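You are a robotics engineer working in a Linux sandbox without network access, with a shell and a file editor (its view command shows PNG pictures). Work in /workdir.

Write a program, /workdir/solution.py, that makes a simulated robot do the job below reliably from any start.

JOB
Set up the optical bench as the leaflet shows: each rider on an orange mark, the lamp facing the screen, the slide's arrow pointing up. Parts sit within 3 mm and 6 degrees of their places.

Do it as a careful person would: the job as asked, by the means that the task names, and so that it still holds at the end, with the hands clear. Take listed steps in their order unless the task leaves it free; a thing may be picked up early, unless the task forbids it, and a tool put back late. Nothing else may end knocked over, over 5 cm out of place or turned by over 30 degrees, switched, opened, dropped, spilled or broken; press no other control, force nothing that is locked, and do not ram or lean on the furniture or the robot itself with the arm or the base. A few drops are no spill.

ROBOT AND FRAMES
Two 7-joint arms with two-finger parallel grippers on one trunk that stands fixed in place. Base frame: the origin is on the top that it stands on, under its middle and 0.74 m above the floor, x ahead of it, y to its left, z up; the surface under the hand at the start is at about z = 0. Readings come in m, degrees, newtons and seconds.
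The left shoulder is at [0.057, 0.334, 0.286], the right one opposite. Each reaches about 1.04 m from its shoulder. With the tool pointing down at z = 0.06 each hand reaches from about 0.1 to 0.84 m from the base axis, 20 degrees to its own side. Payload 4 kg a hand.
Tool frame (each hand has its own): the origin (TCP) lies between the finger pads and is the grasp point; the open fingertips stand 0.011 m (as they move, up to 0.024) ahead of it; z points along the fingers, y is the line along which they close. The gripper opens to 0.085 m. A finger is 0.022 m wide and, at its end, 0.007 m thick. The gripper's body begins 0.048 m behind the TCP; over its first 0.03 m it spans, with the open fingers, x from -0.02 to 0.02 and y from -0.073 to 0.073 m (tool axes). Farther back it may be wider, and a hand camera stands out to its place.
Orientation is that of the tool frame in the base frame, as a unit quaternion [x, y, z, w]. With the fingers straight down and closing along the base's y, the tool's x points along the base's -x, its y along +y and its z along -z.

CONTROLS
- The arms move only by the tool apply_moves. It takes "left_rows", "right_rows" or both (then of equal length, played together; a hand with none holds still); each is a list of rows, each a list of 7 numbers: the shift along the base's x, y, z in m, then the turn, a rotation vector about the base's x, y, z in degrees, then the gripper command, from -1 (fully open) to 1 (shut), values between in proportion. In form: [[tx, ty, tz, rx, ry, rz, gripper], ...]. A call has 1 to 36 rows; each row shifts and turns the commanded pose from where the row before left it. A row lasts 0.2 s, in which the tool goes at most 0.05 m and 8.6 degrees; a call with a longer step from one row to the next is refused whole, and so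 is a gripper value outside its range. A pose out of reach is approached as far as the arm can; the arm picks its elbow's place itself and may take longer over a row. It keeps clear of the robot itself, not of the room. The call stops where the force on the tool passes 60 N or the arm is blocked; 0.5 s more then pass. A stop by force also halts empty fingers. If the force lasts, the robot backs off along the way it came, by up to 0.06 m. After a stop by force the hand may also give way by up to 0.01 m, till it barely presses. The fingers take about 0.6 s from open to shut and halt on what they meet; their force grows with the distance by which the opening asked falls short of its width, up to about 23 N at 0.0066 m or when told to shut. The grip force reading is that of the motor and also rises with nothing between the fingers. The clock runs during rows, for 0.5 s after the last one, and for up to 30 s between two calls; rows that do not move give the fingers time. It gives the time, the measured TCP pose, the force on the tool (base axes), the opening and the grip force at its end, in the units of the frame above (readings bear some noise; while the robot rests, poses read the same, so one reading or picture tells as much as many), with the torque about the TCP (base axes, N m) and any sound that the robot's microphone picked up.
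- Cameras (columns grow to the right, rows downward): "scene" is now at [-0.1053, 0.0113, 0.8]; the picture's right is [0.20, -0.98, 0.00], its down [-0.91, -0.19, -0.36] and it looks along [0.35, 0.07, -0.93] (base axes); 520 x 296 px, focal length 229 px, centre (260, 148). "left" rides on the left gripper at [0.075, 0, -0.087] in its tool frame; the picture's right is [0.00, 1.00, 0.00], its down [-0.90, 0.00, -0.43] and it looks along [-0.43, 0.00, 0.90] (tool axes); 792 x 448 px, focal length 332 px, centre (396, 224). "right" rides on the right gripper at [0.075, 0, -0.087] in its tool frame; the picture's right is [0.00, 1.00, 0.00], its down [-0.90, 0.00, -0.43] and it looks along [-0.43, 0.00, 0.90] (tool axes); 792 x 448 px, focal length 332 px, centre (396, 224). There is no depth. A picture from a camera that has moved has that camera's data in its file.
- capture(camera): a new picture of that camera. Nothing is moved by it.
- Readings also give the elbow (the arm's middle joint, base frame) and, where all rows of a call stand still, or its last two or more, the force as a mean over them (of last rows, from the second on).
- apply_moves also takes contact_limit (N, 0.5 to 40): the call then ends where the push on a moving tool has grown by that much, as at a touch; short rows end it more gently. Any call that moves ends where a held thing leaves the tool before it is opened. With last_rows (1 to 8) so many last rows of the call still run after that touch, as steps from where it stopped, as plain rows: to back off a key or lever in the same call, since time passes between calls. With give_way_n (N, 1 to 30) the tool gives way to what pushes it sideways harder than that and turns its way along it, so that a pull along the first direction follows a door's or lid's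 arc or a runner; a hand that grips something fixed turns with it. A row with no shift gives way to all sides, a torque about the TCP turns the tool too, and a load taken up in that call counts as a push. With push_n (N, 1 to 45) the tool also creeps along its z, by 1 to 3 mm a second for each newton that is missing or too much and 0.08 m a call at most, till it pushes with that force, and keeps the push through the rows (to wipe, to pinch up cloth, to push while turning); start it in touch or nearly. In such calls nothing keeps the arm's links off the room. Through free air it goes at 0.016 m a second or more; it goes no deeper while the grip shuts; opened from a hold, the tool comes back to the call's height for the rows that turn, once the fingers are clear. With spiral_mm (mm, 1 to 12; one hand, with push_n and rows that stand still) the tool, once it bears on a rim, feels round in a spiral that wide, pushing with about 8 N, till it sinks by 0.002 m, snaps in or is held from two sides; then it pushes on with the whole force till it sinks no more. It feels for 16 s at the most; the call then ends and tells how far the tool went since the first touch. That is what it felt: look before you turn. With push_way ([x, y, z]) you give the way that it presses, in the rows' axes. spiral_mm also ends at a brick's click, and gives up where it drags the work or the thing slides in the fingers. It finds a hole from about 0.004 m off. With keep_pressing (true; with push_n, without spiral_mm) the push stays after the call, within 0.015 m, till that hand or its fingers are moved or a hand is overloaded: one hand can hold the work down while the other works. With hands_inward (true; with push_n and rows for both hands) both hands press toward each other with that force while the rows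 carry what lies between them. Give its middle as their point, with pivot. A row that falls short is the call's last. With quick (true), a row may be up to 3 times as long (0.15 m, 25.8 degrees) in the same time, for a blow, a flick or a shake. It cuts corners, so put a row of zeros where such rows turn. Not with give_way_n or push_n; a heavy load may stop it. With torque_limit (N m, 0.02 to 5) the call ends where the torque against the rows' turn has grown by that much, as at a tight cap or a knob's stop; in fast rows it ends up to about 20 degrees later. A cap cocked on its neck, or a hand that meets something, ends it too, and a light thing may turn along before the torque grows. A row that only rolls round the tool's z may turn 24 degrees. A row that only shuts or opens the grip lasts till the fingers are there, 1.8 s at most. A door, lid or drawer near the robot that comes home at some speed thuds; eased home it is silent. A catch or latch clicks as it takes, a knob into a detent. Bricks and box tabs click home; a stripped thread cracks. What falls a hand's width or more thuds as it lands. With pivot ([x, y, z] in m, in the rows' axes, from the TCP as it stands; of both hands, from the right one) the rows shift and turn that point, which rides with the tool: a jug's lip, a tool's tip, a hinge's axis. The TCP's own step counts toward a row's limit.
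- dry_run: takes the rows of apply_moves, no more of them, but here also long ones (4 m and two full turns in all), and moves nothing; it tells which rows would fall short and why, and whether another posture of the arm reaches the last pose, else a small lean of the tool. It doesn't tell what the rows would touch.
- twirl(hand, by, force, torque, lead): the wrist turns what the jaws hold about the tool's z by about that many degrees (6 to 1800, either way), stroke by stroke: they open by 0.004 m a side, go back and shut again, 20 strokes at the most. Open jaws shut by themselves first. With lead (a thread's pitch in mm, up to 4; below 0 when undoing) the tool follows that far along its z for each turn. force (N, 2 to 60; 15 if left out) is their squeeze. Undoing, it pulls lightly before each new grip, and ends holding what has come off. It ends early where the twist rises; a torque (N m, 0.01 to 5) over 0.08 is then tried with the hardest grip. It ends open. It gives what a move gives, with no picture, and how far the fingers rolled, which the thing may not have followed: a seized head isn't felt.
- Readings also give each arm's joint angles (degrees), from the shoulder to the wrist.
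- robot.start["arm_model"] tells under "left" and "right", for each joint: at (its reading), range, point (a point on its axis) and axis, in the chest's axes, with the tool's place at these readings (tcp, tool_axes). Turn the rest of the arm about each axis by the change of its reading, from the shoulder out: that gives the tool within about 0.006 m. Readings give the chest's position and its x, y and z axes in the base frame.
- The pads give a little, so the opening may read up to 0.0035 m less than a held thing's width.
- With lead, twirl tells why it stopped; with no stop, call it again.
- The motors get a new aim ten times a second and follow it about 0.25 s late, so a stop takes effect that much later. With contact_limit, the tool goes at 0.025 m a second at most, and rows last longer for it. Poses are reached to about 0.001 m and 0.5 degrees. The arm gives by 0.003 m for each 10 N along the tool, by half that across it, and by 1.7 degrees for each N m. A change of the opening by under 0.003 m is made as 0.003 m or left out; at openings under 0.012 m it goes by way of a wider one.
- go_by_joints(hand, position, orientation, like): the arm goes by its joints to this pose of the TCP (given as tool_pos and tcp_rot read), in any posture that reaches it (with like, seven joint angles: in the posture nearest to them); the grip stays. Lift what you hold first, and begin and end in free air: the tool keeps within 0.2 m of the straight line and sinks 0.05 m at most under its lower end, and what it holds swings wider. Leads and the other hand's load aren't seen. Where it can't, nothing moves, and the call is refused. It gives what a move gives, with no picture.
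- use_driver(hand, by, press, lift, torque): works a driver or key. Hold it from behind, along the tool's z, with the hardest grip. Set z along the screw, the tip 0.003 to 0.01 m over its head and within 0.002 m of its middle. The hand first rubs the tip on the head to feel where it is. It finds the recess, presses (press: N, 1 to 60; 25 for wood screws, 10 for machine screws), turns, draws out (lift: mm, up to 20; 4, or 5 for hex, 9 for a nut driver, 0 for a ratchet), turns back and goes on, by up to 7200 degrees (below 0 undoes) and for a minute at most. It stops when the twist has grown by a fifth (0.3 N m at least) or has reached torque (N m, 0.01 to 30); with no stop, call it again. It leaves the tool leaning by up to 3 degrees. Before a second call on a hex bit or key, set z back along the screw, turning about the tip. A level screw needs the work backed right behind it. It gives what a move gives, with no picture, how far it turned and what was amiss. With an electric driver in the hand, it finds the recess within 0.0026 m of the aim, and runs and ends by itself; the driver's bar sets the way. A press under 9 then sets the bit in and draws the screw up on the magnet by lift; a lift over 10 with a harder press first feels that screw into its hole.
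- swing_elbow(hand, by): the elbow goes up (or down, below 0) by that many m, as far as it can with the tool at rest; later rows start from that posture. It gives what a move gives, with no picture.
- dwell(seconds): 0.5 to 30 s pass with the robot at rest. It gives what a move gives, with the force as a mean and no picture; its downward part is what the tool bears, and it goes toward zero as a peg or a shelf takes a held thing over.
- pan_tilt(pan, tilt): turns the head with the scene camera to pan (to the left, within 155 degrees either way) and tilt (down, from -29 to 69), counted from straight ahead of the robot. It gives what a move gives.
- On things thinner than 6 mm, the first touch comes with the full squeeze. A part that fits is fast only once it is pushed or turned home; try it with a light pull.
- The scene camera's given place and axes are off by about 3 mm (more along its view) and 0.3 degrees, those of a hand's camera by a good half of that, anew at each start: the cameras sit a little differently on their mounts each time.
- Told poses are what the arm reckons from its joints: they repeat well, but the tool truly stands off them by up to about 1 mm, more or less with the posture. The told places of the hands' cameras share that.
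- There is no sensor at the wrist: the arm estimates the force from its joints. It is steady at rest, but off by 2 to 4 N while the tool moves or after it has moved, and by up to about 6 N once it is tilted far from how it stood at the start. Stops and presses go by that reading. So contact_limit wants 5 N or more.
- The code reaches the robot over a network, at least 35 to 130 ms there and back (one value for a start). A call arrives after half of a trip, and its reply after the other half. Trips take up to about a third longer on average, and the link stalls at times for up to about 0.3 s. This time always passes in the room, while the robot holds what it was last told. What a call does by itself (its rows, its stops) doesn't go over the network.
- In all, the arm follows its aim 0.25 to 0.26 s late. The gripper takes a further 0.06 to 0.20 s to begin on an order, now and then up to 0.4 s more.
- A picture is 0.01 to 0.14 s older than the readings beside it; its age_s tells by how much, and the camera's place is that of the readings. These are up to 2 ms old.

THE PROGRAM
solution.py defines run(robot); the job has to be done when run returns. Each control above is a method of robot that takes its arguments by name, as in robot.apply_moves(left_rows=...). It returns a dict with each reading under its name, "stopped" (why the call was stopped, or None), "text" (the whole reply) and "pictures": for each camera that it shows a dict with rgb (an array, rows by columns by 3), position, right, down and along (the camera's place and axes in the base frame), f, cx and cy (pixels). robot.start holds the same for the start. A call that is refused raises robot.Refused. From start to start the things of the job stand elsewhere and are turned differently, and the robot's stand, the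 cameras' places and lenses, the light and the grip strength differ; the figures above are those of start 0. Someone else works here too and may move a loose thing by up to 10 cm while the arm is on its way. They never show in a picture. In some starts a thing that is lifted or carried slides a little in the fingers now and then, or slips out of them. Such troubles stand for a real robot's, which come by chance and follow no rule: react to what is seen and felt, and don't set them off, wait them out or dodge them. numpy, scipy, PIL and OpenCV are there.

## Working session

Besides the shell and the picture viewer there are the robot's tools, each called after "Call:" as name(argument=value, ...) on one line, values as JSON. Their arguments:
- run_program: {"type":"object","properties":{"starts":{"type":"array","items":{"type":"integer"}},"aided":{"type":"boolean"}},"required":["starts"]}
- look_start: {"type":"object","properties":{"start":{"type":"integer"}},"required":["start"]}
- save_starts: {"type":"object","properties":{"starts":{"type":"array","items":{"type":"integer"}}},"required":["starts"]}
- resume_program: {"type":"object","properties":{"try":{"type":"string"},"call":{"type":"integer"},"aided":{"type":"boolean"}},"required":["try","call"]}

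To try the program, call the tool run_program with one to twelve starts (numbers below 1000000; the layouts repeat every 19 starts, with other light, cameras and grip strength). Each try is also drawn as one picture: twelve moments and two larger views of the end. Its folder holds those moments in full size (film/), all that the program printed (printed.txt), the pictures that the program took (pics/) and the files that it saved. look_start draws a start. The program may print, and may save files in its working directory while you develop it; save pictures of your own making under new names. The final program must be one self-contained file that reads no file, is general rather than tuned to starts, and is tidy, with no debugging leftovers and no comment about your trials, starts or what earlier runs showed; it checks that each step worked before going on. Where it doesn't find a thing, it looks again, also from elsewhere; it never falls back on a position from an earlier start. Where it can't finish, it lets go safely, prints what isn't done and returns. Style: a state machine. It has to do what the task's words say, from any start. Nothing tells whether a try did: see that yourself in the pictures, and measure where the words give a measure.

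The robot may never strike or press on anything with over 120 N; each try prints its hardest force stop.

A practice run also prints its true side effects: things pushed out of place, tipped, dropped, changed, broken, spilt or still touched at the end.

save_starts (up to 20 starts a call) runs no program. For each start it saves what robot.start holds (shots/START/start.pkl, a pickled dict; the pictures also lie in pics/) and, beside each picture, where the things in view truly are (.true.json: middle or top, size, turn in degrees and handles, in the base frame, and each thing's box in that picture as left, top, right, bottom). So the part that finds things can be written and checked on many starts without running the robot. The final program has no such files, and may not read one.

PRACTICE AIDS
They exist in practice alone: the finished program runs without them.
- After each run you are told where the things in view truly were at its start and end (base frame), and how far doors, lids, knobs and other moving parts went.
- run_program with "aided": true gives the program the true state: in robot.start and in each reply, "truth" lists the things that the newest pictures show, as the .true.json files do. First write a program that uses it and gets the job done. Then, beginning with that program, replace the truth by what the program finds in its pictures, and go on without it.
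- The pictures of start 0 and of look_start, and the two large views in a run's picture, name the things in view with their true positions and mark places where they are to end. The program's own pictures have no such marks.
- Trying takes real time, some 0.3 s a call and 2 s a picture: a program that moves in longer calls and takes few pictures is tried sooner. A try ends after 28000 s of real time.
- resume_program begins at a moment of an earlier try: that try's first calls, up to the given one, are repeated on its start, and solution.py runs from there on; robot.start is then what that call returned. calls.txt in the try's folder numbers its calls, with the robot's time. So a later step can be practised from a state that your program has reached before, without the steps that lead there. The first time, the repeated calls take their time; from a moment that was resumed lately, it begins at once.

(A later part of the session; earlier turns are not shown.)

```bash
cd /workdir && cat src/d_finding.py
```

```text
# ---------------------------------------------------------------- finding things

PLAN_STEP = 3 * MM
HOLE_FLOOR = 4 * MM
SUPPORTS = ("board", "rail")
CLUTTER = {Paint.ORANGE: 0.07, Paint.BLUE: 0.53}
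ANY_TURNS = np.array([facing((0, 0, 0), way, (0.3, 0.5, 0.8))[:3, :3] @ spin(Z * angle * DEG)
                      for way in spread_directions(110) for angle in range(0, 360, 20)])
UPRIGHT_TURNS = spin(np.outer(np.arange(0, 360, 5) * DEG, Z))


def tally(views, points, paint, known, grown=1, least=1):
    votes = np.array([view.votes(points, paint, known, grown) for view in views])
    return votes.sum(0) / np.maximum(np.count_nonzero(votes, 0) + 0.5, least)


def plan_points(height):
    return lattice(*(np.arange(*WORK_AREA[:, k], PLAN_STEP) for k in (0, 1)), [height])[:, :, 0]


def sweep(views, known, probes, headings):
    """The upright pose at which the probes (paint, point in mm, weight) score best, and that score from 0 to 1."""
    plans = {(paint, height): tally(views, plan_points(height * MM), paint, known, 3).astype(np.float32)
             for paint, height in {(paint, point[2]) for paint, point, _ in probes}}
    best = (-np.inf, None)
    for heading in headings:
        total = 0
        for paint, point, weight in probes:
            plan, shift = plans[paint, point[2]], spin(Z * heading * DEG) @ point * MM / PLAN_STEP
            total = total + weight * cv2.warpAffine(plan, np.array([[1, 0, -shift[1]], [0, 1, -shift[0]]]), plan.shape[::-1])
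        total = cv2.GaussianBlur(total, (0, 0), 1)
        if total.max() > best[0]:
            cell = np.array(np.unravel_index(total.argmax(), total.shape))
            best = (total.max(), upright((*(WORK_AREA[0] + cell * PLAN_STEP), 0), heading))
    return best[1], best[0] / sum(abs(weight) for *_, weight in probes)


def on_table(body, shift_mm, turn_deg):
    return free_about_middle(body, (shift_mm, shift_mm, 0.7), (0.1, 0.1, turn_deg))


def drifts(views, point):
    return {view: freedom(pose(point), 1.0, 0.15) for view in views}


def find_leaflet(views):
    probes = [(Paint.MIXED, (z * 0.536, y, z), 1) for z in (8, 70, 140) for y in (-200, -100, 0, 100, 200)]
    probes += [(Paint.MIXED, (-6, y, 0), -1) for y in (-200, -100, 0, 100, 200)]
    probes += [(Paint.MIXED, (z * 0.536, y, z), -1.5) for z in (8, 70) for y in (-222, 222)]
    found, score = sweep(views, [], probes, range(-60, 61, 2))
    return Body("leaflet", leaflet_shape(), found) if score > 0.3 else None


def find_marks(views, known, rail):
    """Where the four orange marks are along the rail."""
    along = np.arange(-190, 190, 0.5)
    strips = lattice(along, [-33, -31, -29, -27, 27, 29, 31, 33], [24])[:, :, 0] * MM
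    profile = np.maximum(tally(views, carry(rail.pose, strips), Paint.ORANGE, known) + 0.5, 0).mean(1)
    marks = []
    for _ in range(4):
        near = np.abs(along - along[ndimage.uniform_filter1d(profile, 20).argmax()]) < 14
        if profile[near].max() < 0.3:
            return None
        marks.append(np.average(along[near], weights=profile[near]) * MM)
        profile[near] = 0
    return sorted(marks)


def find_rail(views, known):
    """The rail and its marks, or None."""
    probes = [(Paint.ORANGE, (x, y, 24), weight) for y in (-30, 30)
              for x, weight in ((-192, -0.4), (-170, 1), (-148, -0.4), (148, -0.4), (170, 1), (192, -0.4))]
    probes += [(Paint.RED, (-207, 0, 42), 1), (Paint.RED, (207, 0, 42), -0.5), (Paint.BLACK, (207, 0, 42), 0.5)]
    found, score = sweep(views, known, probes, np.arange(0, 360, 1.5))
    rail = Body("rail", rail_shape((-0.17, 0.17)), found)
    for _ in range(2):
        Fit({rail: on_table(rail, 5, 2)}, views, known, drifts(views, rail.middle)).run((6, 4, 3, 2))
        marks = find_marks(views, known, rail)
        if score < 0.35 or marks is None:
            return None
        rail.shape = rail_shape(marks)
    return rail, marks


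def find_boards(views, known):
    rim = [(100 * side, y) for side in (-1, 1) for y in (-100, 0, 100)] + [(x, 130 * side) for side in (-1, 1) for x in (-70, 0, 70)]
    probes = [(Paint.WOOD, (x * scale, y * scale, 22), weight) for x, y in rim for scale, weight in ((0.95, 1), (1.08, -0.7))]
    boards = []
    for _ in range(2):
        found, score = sweep(views, known + boards, probes, range(0, 180, 3))
        if score > 0.25:
            board = Body("board", board_shape(), found)
            Fit({board: on_table(board, 8, 3)}, views, known + boards, drifts(views, board.middle)).run()
            boards.append(board)
    return boards


def find_clutter(views, known):
    """Large coloured things that aren't part of the kit: cloth lies low, a stand's foot has a rod above it."""
    found = []
    for paint, height in CLUTTER.items():
        points = plan_points(0.015)
        patches, count = ndimage.label(ndimage.binary_opening(tally(views, points, paint, known) > 0.1, np.ones((11, 11))))
        for k in range(1, count + 1):
            outline = points[patches == k][:, :2]
            outline = cv2.approxPolyDP(cv2.convexHull(np.float32(outline / MM)), 4, True)[:, 0]
            found.append(Body("clutter", Shape([prism(outline, 2, (0, height / MM), Paint.MIXED)], 8 * MM), np.eye(4)))
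    return found


def find_walls(views, known):
    """Walls are taken to rise wherever the table top ends, ahead of the robot and to its right."""
    walls, outward = [], np.arange(0.5, 0.9, 0.004)
    for heading, across in ((0, np.arange(-0.55, 0.6, 0.01)), (-90, np.arange(0.1, 0.55, 0.01))):
        points, steps = carry(turn(Z, heading), lattice(outward, across, [0])[:, :, 0]), []
        for view in views:
            tone = np.log(sample(view.colour, view.project(points)[0]) + 6)
            tone[view.votes(points, Paint.WHITE, known) == 0] = np.nan
            steps.append(length(tone[4:] - tone[:-4]))
        steps = np.ma.masked_invalid(np.hstack(steps))
        edge = outward[2:-2][np.argmax(np.ma.median(steps, 1).filled(0) * ramp(steps.count(1), 10, 30))]
        walls.append(Body("wall", Shape([box((edge / MM, 1200), (-1000, 1000), (0, 1200), Paint.MIXED)]), turn(Z, heading)))
    return walls


def painted_spots(views, known, kind, around=None, reach=0.17):
    """Middles of the compact places where the views agree on the kind's paint, the fullest first."""
    step = 5 * MM
    low, high = WORK_AREA if around is None else np.clip([around[:2] - reach, around[:2] + reach], *WORK_AREA)
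    points = lattice(np.arange(low[0], high[0], step), np.arange(low[1], high[1], step), np.arange(0.003, 0.1, step))
    mass = np.maximum(tally(views, points, kind.paint, known, 3, 2.5) - 0.35, 0)
    heaps = ndimage.gaussian_filter(mass, 2, mode="constant")
    heaps -= 3 * ndimage.uniform_filter(heaps, (33, 33, 1), mode="nearest")
    points, heaps, mass = points[mass > 0], heaps[mass > 0], mass[mass > 0]
    while heaps.max(initial=0) > 0.004:
        spot = points[heaps.argmax()]
        done = length(points - spot) < 0.025
        for _ in range(3):
            near = length(points - spot) < kind.shape.radius + step
            spot = np.average(points[near], 0, mass[near])
        heaps[done | (length(points - spot) < kind.shape.radius + step)] = 0
        yield spot


def colour_match(body, guesses, views, known):
    """For each guess of the body's pose: the area (mm2 a view) that has the right paint, less that which hasn't."""
    directions, points, paints = body.shape.aspects
    total, count = np.zeros(len(guesses)), 0
    for view in views:
        placed = guesses if body.hand is None else view.tools[body.hand] @ guesses
        toward = np.einsum("kij,ki->kj", placed[:, :3, :3], view.camera[:3, 3] - carry(placed, [body.shape.middle])[:, 0])
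        aspect = (toward @ directions.T).argmax(1)
        world = carry(placed.astype(np.float32), points[aspect])
        count += view.inside(view.project(world[0, 0])[0])
        for paint in set(np.unique(paints[np.unique(aspect)])) - UNPAINTED:
            own = paints[aspect] == paint
            columns = own.any(0)
            total += np.sum(view.votes(world[:, columns], paint, known) * own[:, columns], 1) * 9
    return total / max(count, 1)


def floor_under(points, known, rim):
    """The height of the table, board or rail under each point, with the outlines widened by rim."""
    floor = np.zeros(points.shape[:-1])
    for body in (b for b in known if b.name in SUPPORTS):
        local = carry(inverse(body.pose), points)
        for high in (solid.corners.max(0) for solid in body.shape.solids[:2]):
            floor = np.maximum(floor, (np.abs(local[..., :2]) < high[:2] + rim).all(-1) * high[2])
    return floor


def unrest(shape, guesses, known):
    """How far each pose is from resting on the table, the rail, a board, or in a board's hole."""
    points = carry(guesses, shape.skin[::1 + len(shape.skin) // 200])
    floor = floor_under(points, known, -3 * MM)
    lowest = carry(guesses, shape.corners)[..., 2].min(1)
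    gap = np.abs(np.minimum((points[..., 2] - floor).min(1), lowest))
    in_hole = (Paint.METAL in shape.paints) & (guesses[:, 2, 2] > 0.94) & floor.any(1)
    return np.maximum(np.where(in_hole, np.minimum(gap, np.abs(lowest - HOLE_FLOOR)), gap) - 2.5 * MM, 0)


def nudged(shape, guesses, shift, degrees, random):
    """The poses, each shifted and turned about the shape's middle by chance amounts of these sizes."""
    axes = spin(random.normal(size=(len(guesses), 3)) * degrees * DEG) @ guesses[:, :3, :3]
    middles = carry(guesses, [shape.middle])[:, 0] + random.normal(size=(len(guesses), 3)) * shift
    return poses(middles - axes @ shape.middle, axes)


def climb(body, guesses, score, steps):
    """Improves the best guesses by trial and error, and returns the best one."""
    random = np.random.default_rng(0)
    guesses = guesses[np.argsort(-score(guesses))[:24]]
    for shift, degrees in steps:
        trials = np.concatenate([guesses, nudged(body.shape, np.tile(guesses, (288 // len(guesses), 1, 1)), shift, degrees, random)])
        scores = score(trials).reshape(-1, len(guesses))
        winners = scores.argmax(0) * len(guesses) + np.arange(len(guesses))
        guesses = trials[winners[np.argsort(-scores.max(0))[:max(2, len(guesses) * 2 // 3)]]]
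    return guesses[0]


@dataclass
class Sighting:
    """A fitted body, how well its edges and its paints bear it out (each up to 1), and how much of it showed."""
    body: Body
    support: float = 0
    match: float = 0
    shown: int = 0
    unrest: float = 0

    @property
    def merit(self):
        return self.support + min(self.match, 2 * self.support) / 2 - min(self.unrest / MM, 12) / 30

    @property
    def absent(self):
        return self.shown > 25 and self.support < 0.4 and self.match < 0.1


def judge(body, result, views, known):
    area = 9 * np.count_nonzero(body.shape.aspects[2]) / len(body.shape.aspects[2])
    match = colour_match(body, body.pose[None], views, [other for other in known if other is not body])[0] / area
    return Sighting(body, result.support(body), match, result.shown(body))


def settle(body, views, known, shift_mm=5, turn_deg=6, reaches=(6, 4, 3, 2, 2)):
    """A copy of the body, fitted to the edges near its pose. The last view sets the frame."""
    body, middle = body.at(body.pose, body.hand), carry(views[-1].placed(body), body.shape.middle)
    result = Fit({body: free_about_middle(body, shift_mm, turn_deg)}, views, known, drifts(views[:-1], middle))
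    return judge(body, result.run(reaches), views, known)


def about_middle(body, motion):
    return body.at(body.pose @ pose(body.shape.middle) @ motion @ pose(-body.shape.middle), body.hand)


def recognise(name, spot, views, known):
    """The likeliest pose of a part of this kind whose paint is seen at the spot."""
    kind = KINDS[name]
    body, shape = Body(name, kind.shape, np.eye(4)), kind.shape
    views = [v for v in views if v.inside(v.project(spot)[0], 10) and v.cast(v.robot, v.project([spot])[0])[3][0] < 0]
    views = sorted(views, key=lambda v: -length(v.camera[:3, 3] - spot))[-4:]
    if len(views) < 2:
        return Sighting(body)
    heart = shape.aspects[1][shape.aspects[2] == kind.paint].mean(0)

    def score(guesses):
        return colour_match(body, guesses, views, known) - np.minimum(unrest(shape, guesses, known) / MM, 15) * 25

    standing = climb(body, poses(spot - UPRIGHT_TURNS @ heart, UPRIGHT_TURNS), score,
                     [(size * MM, np.array([0, 0, size])) for size in (6, 5, 3, 2, 1.5)])
    lying = climb(body, poses(spot - ANY_TURNS @ heart, ANY_TURNS), score,
                  [(size * MM, size * 2) for size in (5, 4, 3, 2, 1.5, 1)])
    standing = [settle(about_middle(body.at(standing), motion), views, known, 5, (1, 1, 6))
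                for motion in [np.eye(4), *kind.lookalikes] if motion[2, 2] > 0.99]
    lying = [settle(about_middle(body.at(lying), motion), views, known) for motion in [np.eye(4), *kind.lookalikes]]
    for sighting in standing + lying:
        sighting.unrest = unrest(shape, sighting.body.pose[None], known)[0]
    standing, lying = (max(group, key=lambda s: s.merit) for group in (standing, lying))
    return standing if standing.merit > lying.merit - 0.05 else lying


def find_parts(name, count, views, known, around=None):
    found = []
    for spot in itertools.islice(painted_spots(views, known, KINDS[name], around), count + 3):
        sighting = recognise(name, spot, views, known + [s.body for s in found])
        if sighting.merit > 0.55:
            found.append(sighting)
        if sum(s.merit > 0.85 for s in found) >= count:
            break
    return sorted(found, key=lambda s: -s.merit)[:count]


def follow(body, views, known):
    """The body fitted anew: near its last pose and, unless that is convincing, farther off."""
    near = settle(body, views, known, 4, 5, (9, 6, 4, 3, 2, 2))
    if near.support > 0.75:
        return near
    random = np.random.default_rng(1)
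    guesses = np.concatenate([nudged(body.shape, np.tile(body.pose, (300, 1, 1)), size * MM, size * 2, random)
                              for size in (3, 6, 12)])
    best = climb(body, guesses, lambda trials: colour_match(body, trials, views, known),
                 [(size * MM, size * 2) for size in (4, 3, 2, 1.5, 1)])
    turns = [np.eye(4), *KINDS[body.name].lookalikes]
    far = max((settle(about_middle(body.at(best, body.hand), motion), views, known) for motion in turns),
              key=lambda sighting: sighting.merit)
    return far if far.merit > near.merit + 0.1 else near
```

```bash
cd /workdir && cat src/e_planning.py
```

```text
# ---------------------------------------------------------------- planning

TRAVEL_FLOOR = 0.105
TRAVEL_MARGIN = 0.025
BACK_OFF = 0.045
DOWNWARD = turn(Y, 180)
REST = {hand: pose((0.17, 0.46 * SIDE[hand], 0.40)) @ DOWNWARD for hand in HANDS}


def clearance(points, obstacles, radius=0.0, floor=0.0):
    """The least distance of each row of points, or of balls round them, from the obstacles and a level floor."""
    least = points[..., 2].min(-1) - floor
    flat = points.reshape(-1, 3)
    middle, half = (flat.max(0) + flat.min(0)) / 2, (flat.max(0) - flat.min(0)) / 2
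    for body in obstacles:
        local, axes = carry(inverse(body.pose), middle), np.abs(body.pose[:3, :3])
        if np.max(np.maximum(body.shape.low - local, local - body.shape.high) - half @ axes) < 0.03 + radius:
            least = np.minimum(least, body.distance(points, 0.03 + radius).min(-1))
    return least - radius


def arm_clearance(hand, joints, obstacles):
    elbows, wrists, tools = arm_at(hand, joints)
    limbs = [(shoulder(hand), elbows, (0.6, 0.8)), (elbows, wrists, (0, 0.2, 0.4, 0.6, 0.8)),
             (wrists, tools[:, :3, 3], (0, 0.18, 0.36))]
    balls = np.stack([start + (end - start) * share for start, end, shares in limbs for share in shares], 1)
    return clearance(balls, obstacles, LIMB_RADIUS)


def best_postures(hand, tools, obstacles, joints_now):
    """One easy posture that serves for all of these tool poses: its joint angles at each, and its cost."""
    joints = np.array([postures(hand, tool) for tool in tools])
    room = joint_room(joints).min(0)
    usable = (room[:, [0, 1, 2, 4, 5, 6]].min(1) > 9) & (room[:, 3] > 2.5)
    usable &= np.abs(np.diff(joints, axis=0)).max((0, 2), initial=0) < 45
    costs = np.tile(SWIVELS, 4) ** 2 * 0.5 + np.sum(ramp(room, 25, 5) ** 2, 1) * 0.6
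    costs += length(joints[0] - joints_now) / 350
    for k in sorted(np.nonzero(usable)[0], key=lambda k: costs[k])[:8]:
        if arm_clearance(hand, joints[:, k], obstacles).min() > 0.015:
            return joints[:, k], costs[k]
    return None, np.inf


def lean(tool):
    """How far the fingers point away from straight down, in degrees."""
    return np.arccos(np.clip(-tool[2, 2], -1, 1)) / DEG


def lean_cost(tool):
    return (lean(tool) / 60) ** 2


def backed(tool, distance):
    return tool @ pose((0, 0, -distance))


def bite(shape, tool, width):
    """How deep the part's faces lie within the outline of both pads."""
    points = carry(inverse(tool), np.vstack([shape.edge_points[0], shape.skin]))
    across, behind = np.abs(points[:, 0]), finger_advance(width) - points[:, 2]
    depth = np.minimum.reduce([11 * MM - across, behind, 37 * MM - behind, (behind - across + 8.5 * MM) * 0.7])
    return min(np.max(depth[np.abs(points[:, 1] * side - width / 2) < 0.7 * MM], initial=0) for side in (-1, 1))


@dataclass(eq=False)
class Grasp:
    """The tool's pose in a part's frame, the part's width there, and a cost."""
    tool: np.ndarray
    width: float
    cost: float


@lru_cache(maxsize=None)
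def grasps(name):
    kind, found = KINDS[name], []
    for point, axis, width, cost in kind.pinches:
        frame, width = facing(np.array(point) * MM, np.cross(axis, X if abs(axis[0]) < 0.5 else Y), axis), width * MM
        for angle, roll in itertools.product(range(0, 360, 15), (0, 180)):
            for depth in (12 * MM, 6 * MM):
                tool = frame @ turn(Y, angle) @ turn(Z, roll) @ pose((0, 0, depth - finger_advance(width)))
                opened = carry(tool, hand_points(min(width + 8 * MM, OPEN)))
                if kind.shape.distance(opened).min() > 1.5 * MM:
                    found.append(Grasp(tool, width, cost + 0.2 * (depth < 10 * MM)))
    return found


@dataclass(eq=False)
class Visit:
    """How one hand comes to a part and leaves it: open by way of hover and above, shut by way of raised."""
    hand: str
    tool: np.ndarray
    width: float
    opening: float
    hover: np.ndarray
    above: np.ndarray
    raised: np.ndarray
    joints: np.ndarray = None
    cost: float = 0.0

    def poses(self):
        return [self.above, self.hover, self.tool, self.raised]


def open_hand_room(tool, width, part, obstacles, margin):
    """The widest useful opening at which the hand reaches the tool pose, and how near it passes other things."""
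    path = np.array([backed(tool, distance) for distance in (0, 0.008, 0.018, 0.03, BACK_OFF)])
    for gap in (10 * MM, 6.5 * MM, 4 * MM):
        opening = min(width + 2 * gap, OPEN)
        points = carry(path, hand_points(opening))
        least = clearance(points, obstacles, floor=-1).min()
        if least > margin + (gap > 5 * MM) * MM and part.distance(points).min() > 1.5 * MM:
            return opening, least, gap
    return None, 0, 0


def plan_visit(hand, part, tool, width, obstacles, joints_now, margin):
    """A Visit to the part with the tool at this pose, or None if something is in the way or out of reach."""
    shut, hover = hand_points(width), backed(tool, BACK_OFF)
    low = min(carry(part.pose, part.shape.corners)[:, 2].min(), carry(tool, shut)[:, 2].min())
    rise = max(TRAVEL_FLOOR - low, KINDS[part.name].depth + 0.035)
    above = shifted(hover, Z * max(TRAVEL_FLOOR - carry(hover, shut)[:, 2].min(), 0.03))
    visit = Visit(hand, tool, width, OPEN, hover, above, shifted(tool, Z * rise))
    if not (joint_room(postures(hand, tool)).min(1) > 2.5).any() or carry(tool, shut)[:, 2].min() < 0:
        return None
    things = [body for body in obstacles if body.name not in SUPPORTS]
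    supports = [body for body in obstacles if body.name in SUPPORTS]
    visit.opening, least, gap = open_hand_room(tool, width, part, things, margin)
    if visit.opening is None:
        return None
    opened, lifts = hand_points(visit.opening), np.arange(0, rise, 0.012)
    upward = np.array([between(hover, above, share) for share in (0.25, 0.5, 0.75, 1)])
    touching = np.vstack([carry(tool, shut), carry(tool, opened), carry(backed(tool, 0.015), opened), carry(hover, opened)])
    least = min(least, clearance(carry(tool, shut) + lifts[:, None, None] * Z, things, floor=-1).min(),
                clearance(carry(upward, opened), obstacles + [part]).min())
    if least < margin or clearance(touching, supports) < 0.2 * MM:
        return None
    if clearance(carry(part.pose, part.shape.skin) + lifts[3:, None, None] * Z, things).min() < 0:
        return None
    if min(clearance(carry(visit.raised, shut), things), clearance(carry(above, opened), things)) < 3 * margin:
        return None
    visit.joints, cost = best_postures(hand, visit.poses(), obstacles, joints_now)
    visit.cost = cost + 1.5 * ramp(least, 0.014, 0) ** 2 + (10 * MM - gap) * 80
    return None if visit.joints is None else visit


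def clear_of_floor(tool, width, obstacles):
    """The tool pose, slid up along the pads as far as it takes for the fingers to stay above the floor."""
    tips = [hand_points(opening) for opening in (width, min(width + 8 * MM, OPEN))]
    tips = carry(tool, np.vstack([points[points[:, 2] > -0.01] for points in tips]))
    upward = Z - tool[:3, 1] * tool[2, 1]
    lack = np.max(floor_under(tips, obstacles, 0) - tips[:, 2]) + 1.0 * MM
    return shifted(tool, upward * max(0, lack) / max(upward[2], 0.1))


def takings(parts, obstacles):
    """The part, tool pose, width and cost of each grasp that bites well enough on the parts as they lie."""
    for part in parts:
        for grasp in grasps(part.name):
            tool = part.pose @ grasp.tool
            if lean(tool) < 92:
                tool = clear_of_floor(tool, grasp.width, obstacles)
                depth = bite(part.shape, inverse(part.pose) @ tool, grasp.width)
                if depth > 1.3 * MM:
                    yield part, tool, grasp.width, grasp.cost + lean_cost(tool) + 3 * ramp(depth, 6 * MM, 1 * MM)


def cheapest(options, extra):
    """From (least cost, option) pairs, the result of extra(option) whose cost in all is lowest."""
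    best, lowest = None, np.inf
    for cost, option in sorted(options, key=lambda pair: pair[0]):
        if cost > lowest - 0.35:
            break
        result = extra(option)
        if result is not None and cost + result[0] < lowest:
            best, lowest = result[1], cost + result[0]
    return best, lowest


class Planner:
    """Plans for one step of the job, among the things as they are known now."""

    def __init__(self, things, goal, joints):
        self.things, self.goal, self.joints = things, goal, joints

    def obstacles(self, hand, without=None):
        resting = rest_posture(OTHER[hand])
        other = arm_bodies(OTHER[hand], resting, REST[OTHER[hand]]) + [Body("hand", hand_at(OPEN), REST[OTHER[hand]])]
        return [body for body in self.things if body is not without] + TRUNK + other

    def placings(self, held):
        """The ways to name the held part's pose that serve alike, each with the tool pose that seats it."""
        for twin in KINDS[held.name].relabellings():
            tool = self.goal @ inverse(held.pose @ twin)
            if lean(tool) < 97:
                yield held.at(held.pose @ twin, held.hand), tool

    def placing(self, held, width, margin, joints=None, without=None):
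        """The cost, the held part and the Visit of the best way to seat it, or None."""
        joints, obstacles = self.joints[held.hand] if joints is None else joints, self.obstacles(held.hand, without)
        ways = [(body, plan_visit(held.hand, body.at(self.goal), tool, width, obstacles, joints, margin))
                for body, tool in self.placings(held)]
        ways = [(visit.cost + lean_cost(visit.tool), body, visit) for body, visit in ways if visit]
        return min(ways, key=lambda way: way[0], default=None)

    def picking(self, parts, margin, shunned):
        """The part to take and the Visit to it; straight to its seat if that can be, else by way of the other hand."""
        def visit(hand, part, tool, width):
            found = plan_visit(hand, part, tool, width, self.obstacles(hand, part), self.joints[hand], margin)
            return found, part.at(inverse(tool) @ part.pose, hand)

        def direct(option):
            found, held = visit(*option[:4])
            seating = found and self.placing(held, found.width, margin, found.joints[-1], option[1])
            return (found.cost + seating[0] - option[4], (option[1], found)) if seating else None

        def passed_on(option):
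            found, held = visit(*option[:4])
            meeting = found and self.hand_over(held, found.width, margin, option[1])
            return (found.cost, (option[1], found)) if meeting else None

        options = []
        for part, tool, width, cost in takings(parts, self.things):
            cost += 2 * sum(angle_between(tool, other) < 25 and length(tool[:3, 3] - other[:3, 3]) < 0.02 for other in shunned)
            seating = min((lean_cost(t) for _, t in self.placings(part.at(inverse(tool) @ part.pose))), default=np.inf)
            options += [(cost, (hand, part, tool, width, seating)) for hand in HANDS]
        best, cost = cheapest([(cost + o[4], o) for cost, o in options if cost + o[4] < 12], direct)
        if cost > 8:
            other, other_cost = cheapest(options, passed_on)
            best = other if other_cost + 4 < cost else best
        return best

    def laying(self, held, width):
        """The Visit that lays the held part as flat as can be on a free spot of the table, or None."""
        obstacles, options = self.obstacles(held.hand), []
        for yaw, pitch in itertools.product(range(0, 360, 45), range(-75, 76, 15)):
            tool = turn(Z, yaw) @ turn(Y, pitch) @ DOWNWARD
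            corners = carry(tool @ held.pose, held.shape.corners)
            low = min(corners[:, 2].min(), carry(tool, hand_points(width))[:, 2].min() - MM)
            fall = carry(tool, held.middle)[2] - low
            for x, y in itertools.product(np.arange(0.15, 0.5, 0.05), np.arange(-0.5, 0.55, 0.05)):
                step = np.array([x, y, -low])
                options.append((fall * 100 + lean_cost(tool) + abs(x - 0.3) * 3, (shifted(tool, step), corners + step)))

        def visit(option):
            tool, corners = option
            found = clearance(corners, obstacles, floor=-1) > 0.025 and plan_visit(
                held.hand, held.at(tool @ held.pose), tool, width, obstacles, self.joints[held.hand], 3 * MM)
            return (0, found) if found else None

        return cheapest(options, visit)[0]

    def hand_over(self, held, width, margin, without=None):
        """The giver's tool pose and joint angles, and the taker's Visit, for a grip that lets the taker seat the part."""
        taker, own = OTHER[held.hand], []
        for opening, back in itertools.product((width, min(width + 0.014, OPEN)), (0, 0.02, BACK_OFF)):
            own.append(Body("hand", hand_at(opening), pose((0, 0, -back * (opening > width)))))

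        def meeting(grasp):
            tool = held.pose @ grasp.tool
            opening, least, _ = open_hand_room(tool, grasp.width, held, own, margin + 1.5 * MM)
            taken = held.at(inverse(grasp.tool), taker)
            seating = opening and self.placing(taken, grasp.width, margin, None, without)
            found = seating and self.meeting_place(held, width, tool, grasp.width, opening, without)
            return (found[0] + seating[2].cost + ramp(least, 0.012, 0), found[1]) if found else None

        options = [(grasp.cost + lean_cost(tool), grasp) for grasp in grasps(held.name)
                   for _, tool in self.placings(held.at(inverse(grasp.tool)))]
        return cheapest(options, meeting)[0]

    def meeting_place(self, held, width, relative, taken_width, opening, without):
        giver, taker = held.hand, OTHER[held.hand]
        things = [body for body in self.things if body is not without] + TRUNK
        pair = facing(held.middle, relative[:3, 2] - Z, relative[:3, 2] + Z + 0.01 * X)
        level = facing((0, 0, 0), Y * SIDE[giver], -Z)

        def arms(place):
            given = place @ inverse(pair)
            tool = given @ relative
            visit = Visit(taker, tool, taken_width, opening, backed(tool, BACK_OFF), backed(tool, 2 * BACK_OFF), tool)
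            own, own_cost = best_postures(giver, [given, backed(given, 0.07)], things, self.joints[giver])
            if own is None:
                return None
            arm = arm_bodies(giver, own[0], given)
            visit.joints, cost = best_postures(taker, visit.poses(), things + arm, self.joints[taker])
            points = [carry(given, hand_points(width)), carry(visit.above, hand_points(opening)), carry(tool, hand_points(opening))]
            if visit.joints is None or clearance(np.vstack(points), things, floor=TRAVEL_FLOOR) < TRAVEL_MARGIN:
                return None
            return own_cost + cost, (own_cost + cost, (given, own[0], visit))

        places = [(abs(pitch) / 60 + abs(yaw) / 60 + abs(y) * 3 + z + 1, pose((x, y, z)) @ turn(Z, yaw) @ turn(Y, pitch) @ level)
                  for x, y, z in itertools.product((0.28, 0.36), (0, -0.12, 0.12), (0.22, 0.32))
                  for pitch in range(-120, 121, 30) for yaw in (0, -30, 30)]
        return cheapest(places, arms)[0]


@lru_cache(maxsize=None)
def rest_posture(hand):
    return best_postures(hand, [REST[hand]], [], np.array([0, 20, 0, 90, 0, 70, 140]))[0][0]


def viewpoints(hand, target, mount, obstacles, joints_now, distances, heights):
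    """Tool poses from which the hand's camera looks at the target: (cost, direction from the target, pose, joints)."""
    found, points = [], hand_points(OPEN)[::3]
    for bearing, height in itertools.product(range(0, 360, 20), heights):
        way, choices = spin(Z * bearing * DEG) @ spin(-Y * height * DEG) @ X, []
        for distance, roll in itertools.product(distances, (1, -1)):
            tool = facing(target + way * distance, -way, Z * roll) @ turn(X, -7) @ inverse(mount)
            if (joint_room(postures(hand, tool)).min(1) > 2.5).any():
                if clearance(carry(tool, points), obstacles, floor=TRAVEL_FLOOR - TRAVEL_MARGIN) > TRAVEL_MARGIN:
                    joints, cost = best_postures(hand, [tool], obstacles, joints_now)
                    choices += [] if joints is None else [(cost + 6 * (distance - distances[0]), way, tool, joints[0])]
        found += sorted(choices, key=lambda choice: choice[0])[:1]
    return sorted(found, key=lambda choice: choice[0])


def plan_route(hand, joints, tool, goal_joints, load, obstacles, barred):
    """Postures, the last being the goal, between which the arm can swing its joints straight; or None.

    load: points of the hand and what it holds, in the tool frame. barred: how many legs to pass over first.
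    """
    offset = tool[:3, 3] - arm_at(hand, joints)[2][0, :3, 3]

    def room(rows, offsets):
        tools = arm_at(hand, rows)[2]
        tools[:, :3, 3] += offsets
        least = clearance(carry(tools, load), obstacles, floor=TRAVEL_FLOOR - TRAVEL_MARGIN)
        return np.minimum(least, arm_clearance(hand, rows, obstacles)), tools[:, :3, 3]

    @lru_cache(maxsize=None)
    def free(first, second):
        shares = np.linspace(0, 1, 3 + int(np.abs(stops[second] - stops[first]).max() / 2.5))[:, None]
        least, places = room(stops[first] + (stops[second] - stops[first]) * shares, (1 - shares) * offset * (first == 0))
        needed = np.full(len(least), TRAVEL_MARGIN)
        for end in [0] * (first == 0) + [-1] * (second == 1):
            needed = np.minimum(needed, least[end] - 2 * MM + 0.15 * length(places - places[end]))
        chord = unit(places[-1] - places[0])
        straying = length(np.cross(places - places[0], chord)).max()
        return (least >= needed).all() and straying < 0.16 and places[:, 2].min() > places[[0, -1], 2].min() - 0.035

    stops, random = [joints, goal_joints, rest_posture(hand)], np.random.default_rng(barred)
    if not barred and free(0, 1):
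        return [goal_joints]
    for share, rise, scatter in itertools.product((0, 0.25, 0.5, 0.75, 1), (0.04, 0.1, 0.18), (0, 0.06, 0.12)):
        blend = joints + (goal_joints - joints) * share
        choices = postures(hand, shifted(arm_at(hand, blend)[2][0], Z * rise + random.normal(size=3) * (scatter, scatter, 0)))
        choices = choices[joint_room(choices).min(1) > 6]
        if len(choices):
            stop = choices[length(choices - blend).argmin()]
            stops += [stop] if room(stop, 0)[0][0] > TRAVEL_MARGIN else []
    spans = length(np.array(stops)[:, None] - np.array(stops)) + 15 + barred * 20 * random.random((len(stops),) * 2)
    spans[0, 1] = np.inf
    while True:
        spent, before = csgraph.dijkstra(np.where(np.isinf(spans), 0, spans), indices=0, return_predecessors=True)
        if np.isinf(spent[1]):
            return None
        path = [1]
        while path[0] != 0:
            path.insert(0, int(before[path[0]]))
        blocked = next((leg for leg in zip(path, path[1:]) if not free(*leg)), None)
        if blocked is None:
            return [stops[k] for k in path[1:]]
        spans[blocked] = np.inf
```

```bash
cd /workdir && cat src/f_rig.py src/g_bench.py
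```

```text
# ---------------------------------------------------------------- the robot

class Setback(Exception):
    """Something didn't go as planned."""


def camera_pose(picture):
    axes = np.array([picture["right"], picture["down"], picture["along"]]).T
    return pose(picture["position"], Rotation.from_matrix(axes).as_matrix())


def apart(first, second):
    return length(first[:3, 3] - second[:3, 3])


class Rig:
    """The arms, the grippers and the hands' cameras."""

    def __init__(self, robot):
        self.robot, self.reading = robot, robot.start
        self.aim = {hand: self.tool(hand) for hand in HANDS}
        self.command = dict.fromkeys(HANDS, -1.0)
        self.first_pictures = {hand: robot.start["pictures"][hand] for hand in HANDS}
        self.told_mount = {hand: inverse(self.tool(hand)) @ camera_pose(self.first_pictures[hand]) for hand in HANDS}
        self.mount, self.table_colour = dict(self.told_mount), {}

    def tool(self, hand):
        return pose(self.reading[hand + "_tool_pos"], Rotation.from_quat(self.reading[hand + "_tcp_rot"]).as_matrix())

    def joints(self, hand):
        return np.array(self.reading[hand + "_joint angles"], float)

    def width(self, hand):
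        return float(np.clip(self.reading[hand + "_width"], 0, OPEN))

    def arm(self, hand):
        tool = self.tool(hand)
        return arm_bodies(hand, self.joints(hand), tool) + [Body("hand", hand_at(self.width(hand)), tool)]

    def arrived(self, hand, goal, reply):
        self.reading = reply
        reached = self.tool(hand)
        there = not reply["stopped"] and apart(reached, goal) < 5 * MM and angle_between(reached, goal) < 3
        self.aim[hand] = between(goal, reached, 0.5 if there else 1)
        return there

    def feel(self, hand, goal, step=0.012, limit=None):
        """Moves straight, by about this step a row; with a limit (N), no farther than to a touch. True if it got there."""
        shift, twist = goal[:3, 3] - self.aim[hand][:3, 3], spin_of(goal @ inverse(self.aim[hand])) / DEG
        count = int(np.clip(np.ceil(max(length(shift) / step, length(twist) / 4)) + 1, 2, 36))
        shares = np.r_[0.5, np.ones(count - 2), 0.5] / (count - 1)
        rows = [[*(shift * share).tolist(), *(twist * share).tolist(), self.command[hand]] for share in shares]
        guard = {"contact_limit": limit} if limit else {}
        return self.arrived(hand, goal, self.robot.apply_moves(**{hand + "_rows": rows}, **guard))

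    def move(self, hand, goal, step=0.012, limit=None):
        if not self.feel(hand, goal, step, limit):
            raise Setback(f"the {hand} hand stopped short: {self.reading['stopped'] or 'out of reach'}")

    def creep(self, hand, goal):
        """Moves to the goal, and trims until the readings agree with it closely."""
        for _ in range(4):
            self.move(hand, goal, 0.005, 10)
            if apart(self.tool(hand), goal) < 0.25 * MM:
                break

    def grip(self, hand, *widths):
        """Takes the fingers to each of the openings in turn."""
        commands = [float(np.clip(1 - 2 * width / OPEN, -1, 1)) for width in widths]
        if commands != [self.command[hand]]:
            self.command[hand] = commands[-1]
            self.reading = self.robot.apply_moves(**{hand + "_rows": [[0] * 6 + [command] for command in commands]})

    def swing(self, hand, goal, joints):
        reply = self.robot.go_by_joints(hand=hand, position=goal[:3, 3].tolist(), like=joints.tolist(),
                                        orientation=Rotation.from_matrix(goal[:3, :3]).as_quat().tolist())
        if not self.arrived(hand, goal, reply) and (reply["stopped"] or apart(self.tool(hand), goal) > 0.02):
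            raise Setback(f"the {hand} arm stopped on its way: {reply['stopped']}")

    def travel(self, hand, goal, joints, obstacles, held=None):
        """Takes the hand through free air to the goal, in about this posture."""
        if apart(self.tool(hand), goal) < 5 * MM and np.abs(self.joints(hand) - joints).max() < 15:
            return
        load = hand_points(self.width(hand))[::2]
        if held is not None:
            load = np.vstack([load, carry(held.pose, held.shape.skin[::2])])
        obstacles = [*obstacles, *TRUNK, *self.arm(OTHER[hand])]
        for barred in range(5):
            route = plan_route(hand, self.joints(hand), self.tool(hand), joints, load, obstacles, barred)
            if route is not None:
                with contextlib.suppress(self.robot.Refused):
                    for stop in route[:-1]:
                        self.swing(hand, arm_at(hand, stop)[2][0], stop)
                    return self.swing(hand, goal, joints)
        raise Setback(f"no free way for the {hand} arm")

    def eye(self, hand, tools, joints, kind=Eye, picture=None):
        """The hand's camera with the tools at these poses and the other arm at these joint angles."""
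        robot = [Body("hand", hand_at(self.width(side)), np.eye(4), side) for side in HANDS]
        robot += arm_bodies(OTHER[hand], joints, tools[OTHER[hand]]) + TRUNK
        return kind(picture or self.first_pictures[hand], tools[hand] @ self.mount[hand], tools, robot)

    def look(self, *hands):
        pictures = {hand: self.robot.capture(camera=hand)["pictures"][hand] for hand in hands}
        tools = {hand: self.tool(hand) for hand in HANDS}
        tools.update({hand: camera_pose(pictures[hand]) @ inverse(self.told_mount[hand]) for hand in hands})
        views = [self.eye(hand, tools, self.joints(OTHER[hand]), View, pictures[hand]) for hand in hands]
        return [view.balance(self.table_colour[hand]) if hand in self.table_colour else view
                for hand, view in zip(hands, views)]

    def calibrate(self, hand, views):
        """Learns the camera's colour cast and its place on the hand from its first views of the table."""
        self.table_colour[hand] = np.median([view.table_colour() for view in views], 0)
        for view in views:
            view.balance(self.table_colour[hand])
        self.mount[hand] = camera_mount(views, hand, self.told_mount[hand])
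        for view in views:
            view.camera = view.tools[hand] @ self.mount[hand]


# ---------------------------------------------------------------- the bench

@dataclass(frozen=True)
class Step:
    """A part, the mark that it belongs over (counted from the rail's red end), and its rise above its seat."""
    name: str
    mark: int
    rise: float
    seat: "Step" = None

    def stack(self):
        """The steps that this one stands on, from the rail up, and itself."""
        return (self.seat.stack() if self.seat else []) + [self]

    def __str__(self):
        return f"{self.name} at mark {self.mark + 1}"


RIDERS = [Step("rider", mark, 28 * MM) for mark in range(4)]
OPTICS = [Step(name, rider.mark, 50 * MM, rider) for name, rider in zip(("lamp", "frame", "lens", "clip"), RIDERS)]
STEPS = RIDERS + OPTICS + [Step("slide", 1, 20 * MM, OPTICS[1]), Step("screen", 3, 14 * MM, OPTICS[3])]
PLAINEST_FIRST = ("lamp", "frame", "lens", "clip", "screen", "rider", "slide")
PLAY = [((2, 0.3, 0.2), (0.15, 0.15, 0.7)), ((0.3, 0.3, 0.2), (0.3, 0.3, 2)), ((0.4, 0.5, 0.2), (0.5, 1, 0.7))]
UNSEEN = [Body("wall", Shape([prism([(460, 0), (600, 270), (630, 1000), (900, 1000), (900, 0)], 1, (-900, 900),
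                                    Paint.MIXED)]), np.eye(4))]


def heading(matrix):
    return np.arctan2(matrix[1, 0], matrix[0, 0]) / DEG


def levelled(body):
    return body.at(upright((*body.pose[:2, 3], 0), heading(body.pose)))


class Bench:
    """What is known of the things on the table."""

    def __init__(self):
        self.fixtures, self.rail, self.marks = UNSEEN, None, None
        self.seated, self.loose = {}, []

    def things(self, without=None):
        bodies = [*self.fixtures, self.rail, *self.seated.values(), *self.loose]
        return [body for body in bodies if body is not None and body is not without]

    def place(self, step):
        """Where the part belongs, going by the rail alone."""
        return self.rail.pose @ pose((self.marks[step.mark], 0, sum(below.rise for below in step.stack())))

    def goal(self, step):
        """Where the part has to go to enter its seat as that stands now."""
        if step.seat is None:
            return self.place(step)
        seat = self.seated[step.seat].pose
        return upright(seat[:3, 3] + Z * step.rise, heading(seat if step.seat.seat else self.rail.pose))

    def entry(self, step):
        """The frame in the mouth of the step's seat."""
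        kind = KINDS[step.name]
        return self.goal(step) @ pose((0, 0, kind.shape.low[2] + kind.depth))

    def off_mark(self, step):
        """How far along the rail the rider under this step stands from its mark."""
        return (inverse(self.place(step)) @ self.seated[RIDERS[step.mark]].pose)[0, 3]

    def missing(self, name):
        present = [body for body in [*self.seated.values(), *self.loose] if body.name == name]
        return sum(step.name == name for step in STEPS) - len(present)

    def unseat(self, step):
        """Forgets the part, and whatever stands on it."""
        self.seated = {other: body for other, body in self.seated.items() if step not in other.stack()}

    def relabelled(self, body, step):
        """The body's pose, named so that it is the nearest to the step's place."""
        twins = [body.pose @ twin for twin in KINDS[body.name].relabellings()]
        return body.at(min(twins, key=lambda twin: angle_between(twin, self.place(step))))

    def sits(self, body, step, slack):
        """Whether the body stands in the step's seat."""
        error = inverse(self.goal(step)) @ self.relabelled(body, step).pose
        allowed = np.array([6 if step.seat is None else 2, 2, 2]) * MM + slack
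        return (np.abs(error[:3, 3]) < allowed).all() and angle_between(error, np.eye(4)) < 6

    def stack_freedoms(self, steps, frame):
        """The rail's and the stacked parts' Freedoms, each riding on the one below, with the play between them."""
        free = {self.rail: freedom(frame, (2, 2, 1.5), (0.1, 0.1, 0.3))}
        for step, play in zip(steps, PLAY):
            free[self.seated[step]] = freedom(frame, *play, list(free.values())[-1])
        return free

    def restack(self):
        """Levels the rail, and sets each seated part squarely on its seat."""
        self.rail.pose = upright(self.rail.pose[:3, 3], heading(self.rail.pose))
        for step in (step for step in STEPS if step in self.seated):
            body, ideal = self.seated[step], self.goal(step)
            along = (inverse(ideal) @ body.pose)[0, 3] * (step.seat is None)
            body.pose = upright(carry(ideal, X * along), heading(body.pose if step.seat else ideal))

    def take_stock(self, views):
        """Finds everything afresh in these views. False if the rail isn't among it."""
        leaflet = find_leaflet(views)
        fixtures = [leaflet] if leaflet else [body for body in self.fixtures if body.name == "leaflet"]
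        fixtures += find_clutter(views, fixtures + list(self.seated.values()))
        if not self.locate_rail(views, fixtures):
            return False
        fixtures += [levelled(board) for board in find_boards(views, [*fixtures, self.rail])]
        self.fixtures, self.loose = fixtures + find_walls(views, [*fixtures, self.rail]), []
        for step in STEPS:
            if step in self.seated:
                sighting = settle(self.seated[step], views, self.things(self.seated[step]), 3, (1, 1, 3))
                if sighting.absent or (sighting.merit > 0.8 and not self.sits(sighting.body, step, 4 * MM)):
                    self.unseat(step)
        for name in (name for name in PLAINEST_FIRST if self.missing(name)):
            self.loose += [sighting.body for sighting in find_parts(name, self.missing(name), views, self.things())]
        for step in STEPS:
            for body in [body for body in self.loose if body.name == step.name]:
                if step not in self.seated and step.seat in (None, *self.seated) and self.sits(body, step, 1.5 * MM):
                    self.loose.remove(body)
                    self.seated[step] = self.relabelled(body, step)
        self.restack()
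        return True

    def locate_rail(self, views, known):
        known = known + list(self.seated.values())
        if self.rail is not None:
            trial = self.rail.at(self.rail.pose)
            result = Fit({trial: on_table(trial, 4, 1)}, views, known, drifts(views, trial.middle)).run()
            if result.support(trial) > 0.4:
                self.rail = levelled(trial)
                return True
        found = find_rail(views, known)
        if found is not None:
            self.rail, self.marks, self.seated = levelled(found[0]), found[1], {}
        return found is not None

    def disturbed(self, views, extra=()):
        """Whether the views show that a loose part is no longer where it was."""
        return any(settle(body, views, [*self.things(body), *extra], 4, 4, (8, 4, 2)).absent for body in self.loose)
```

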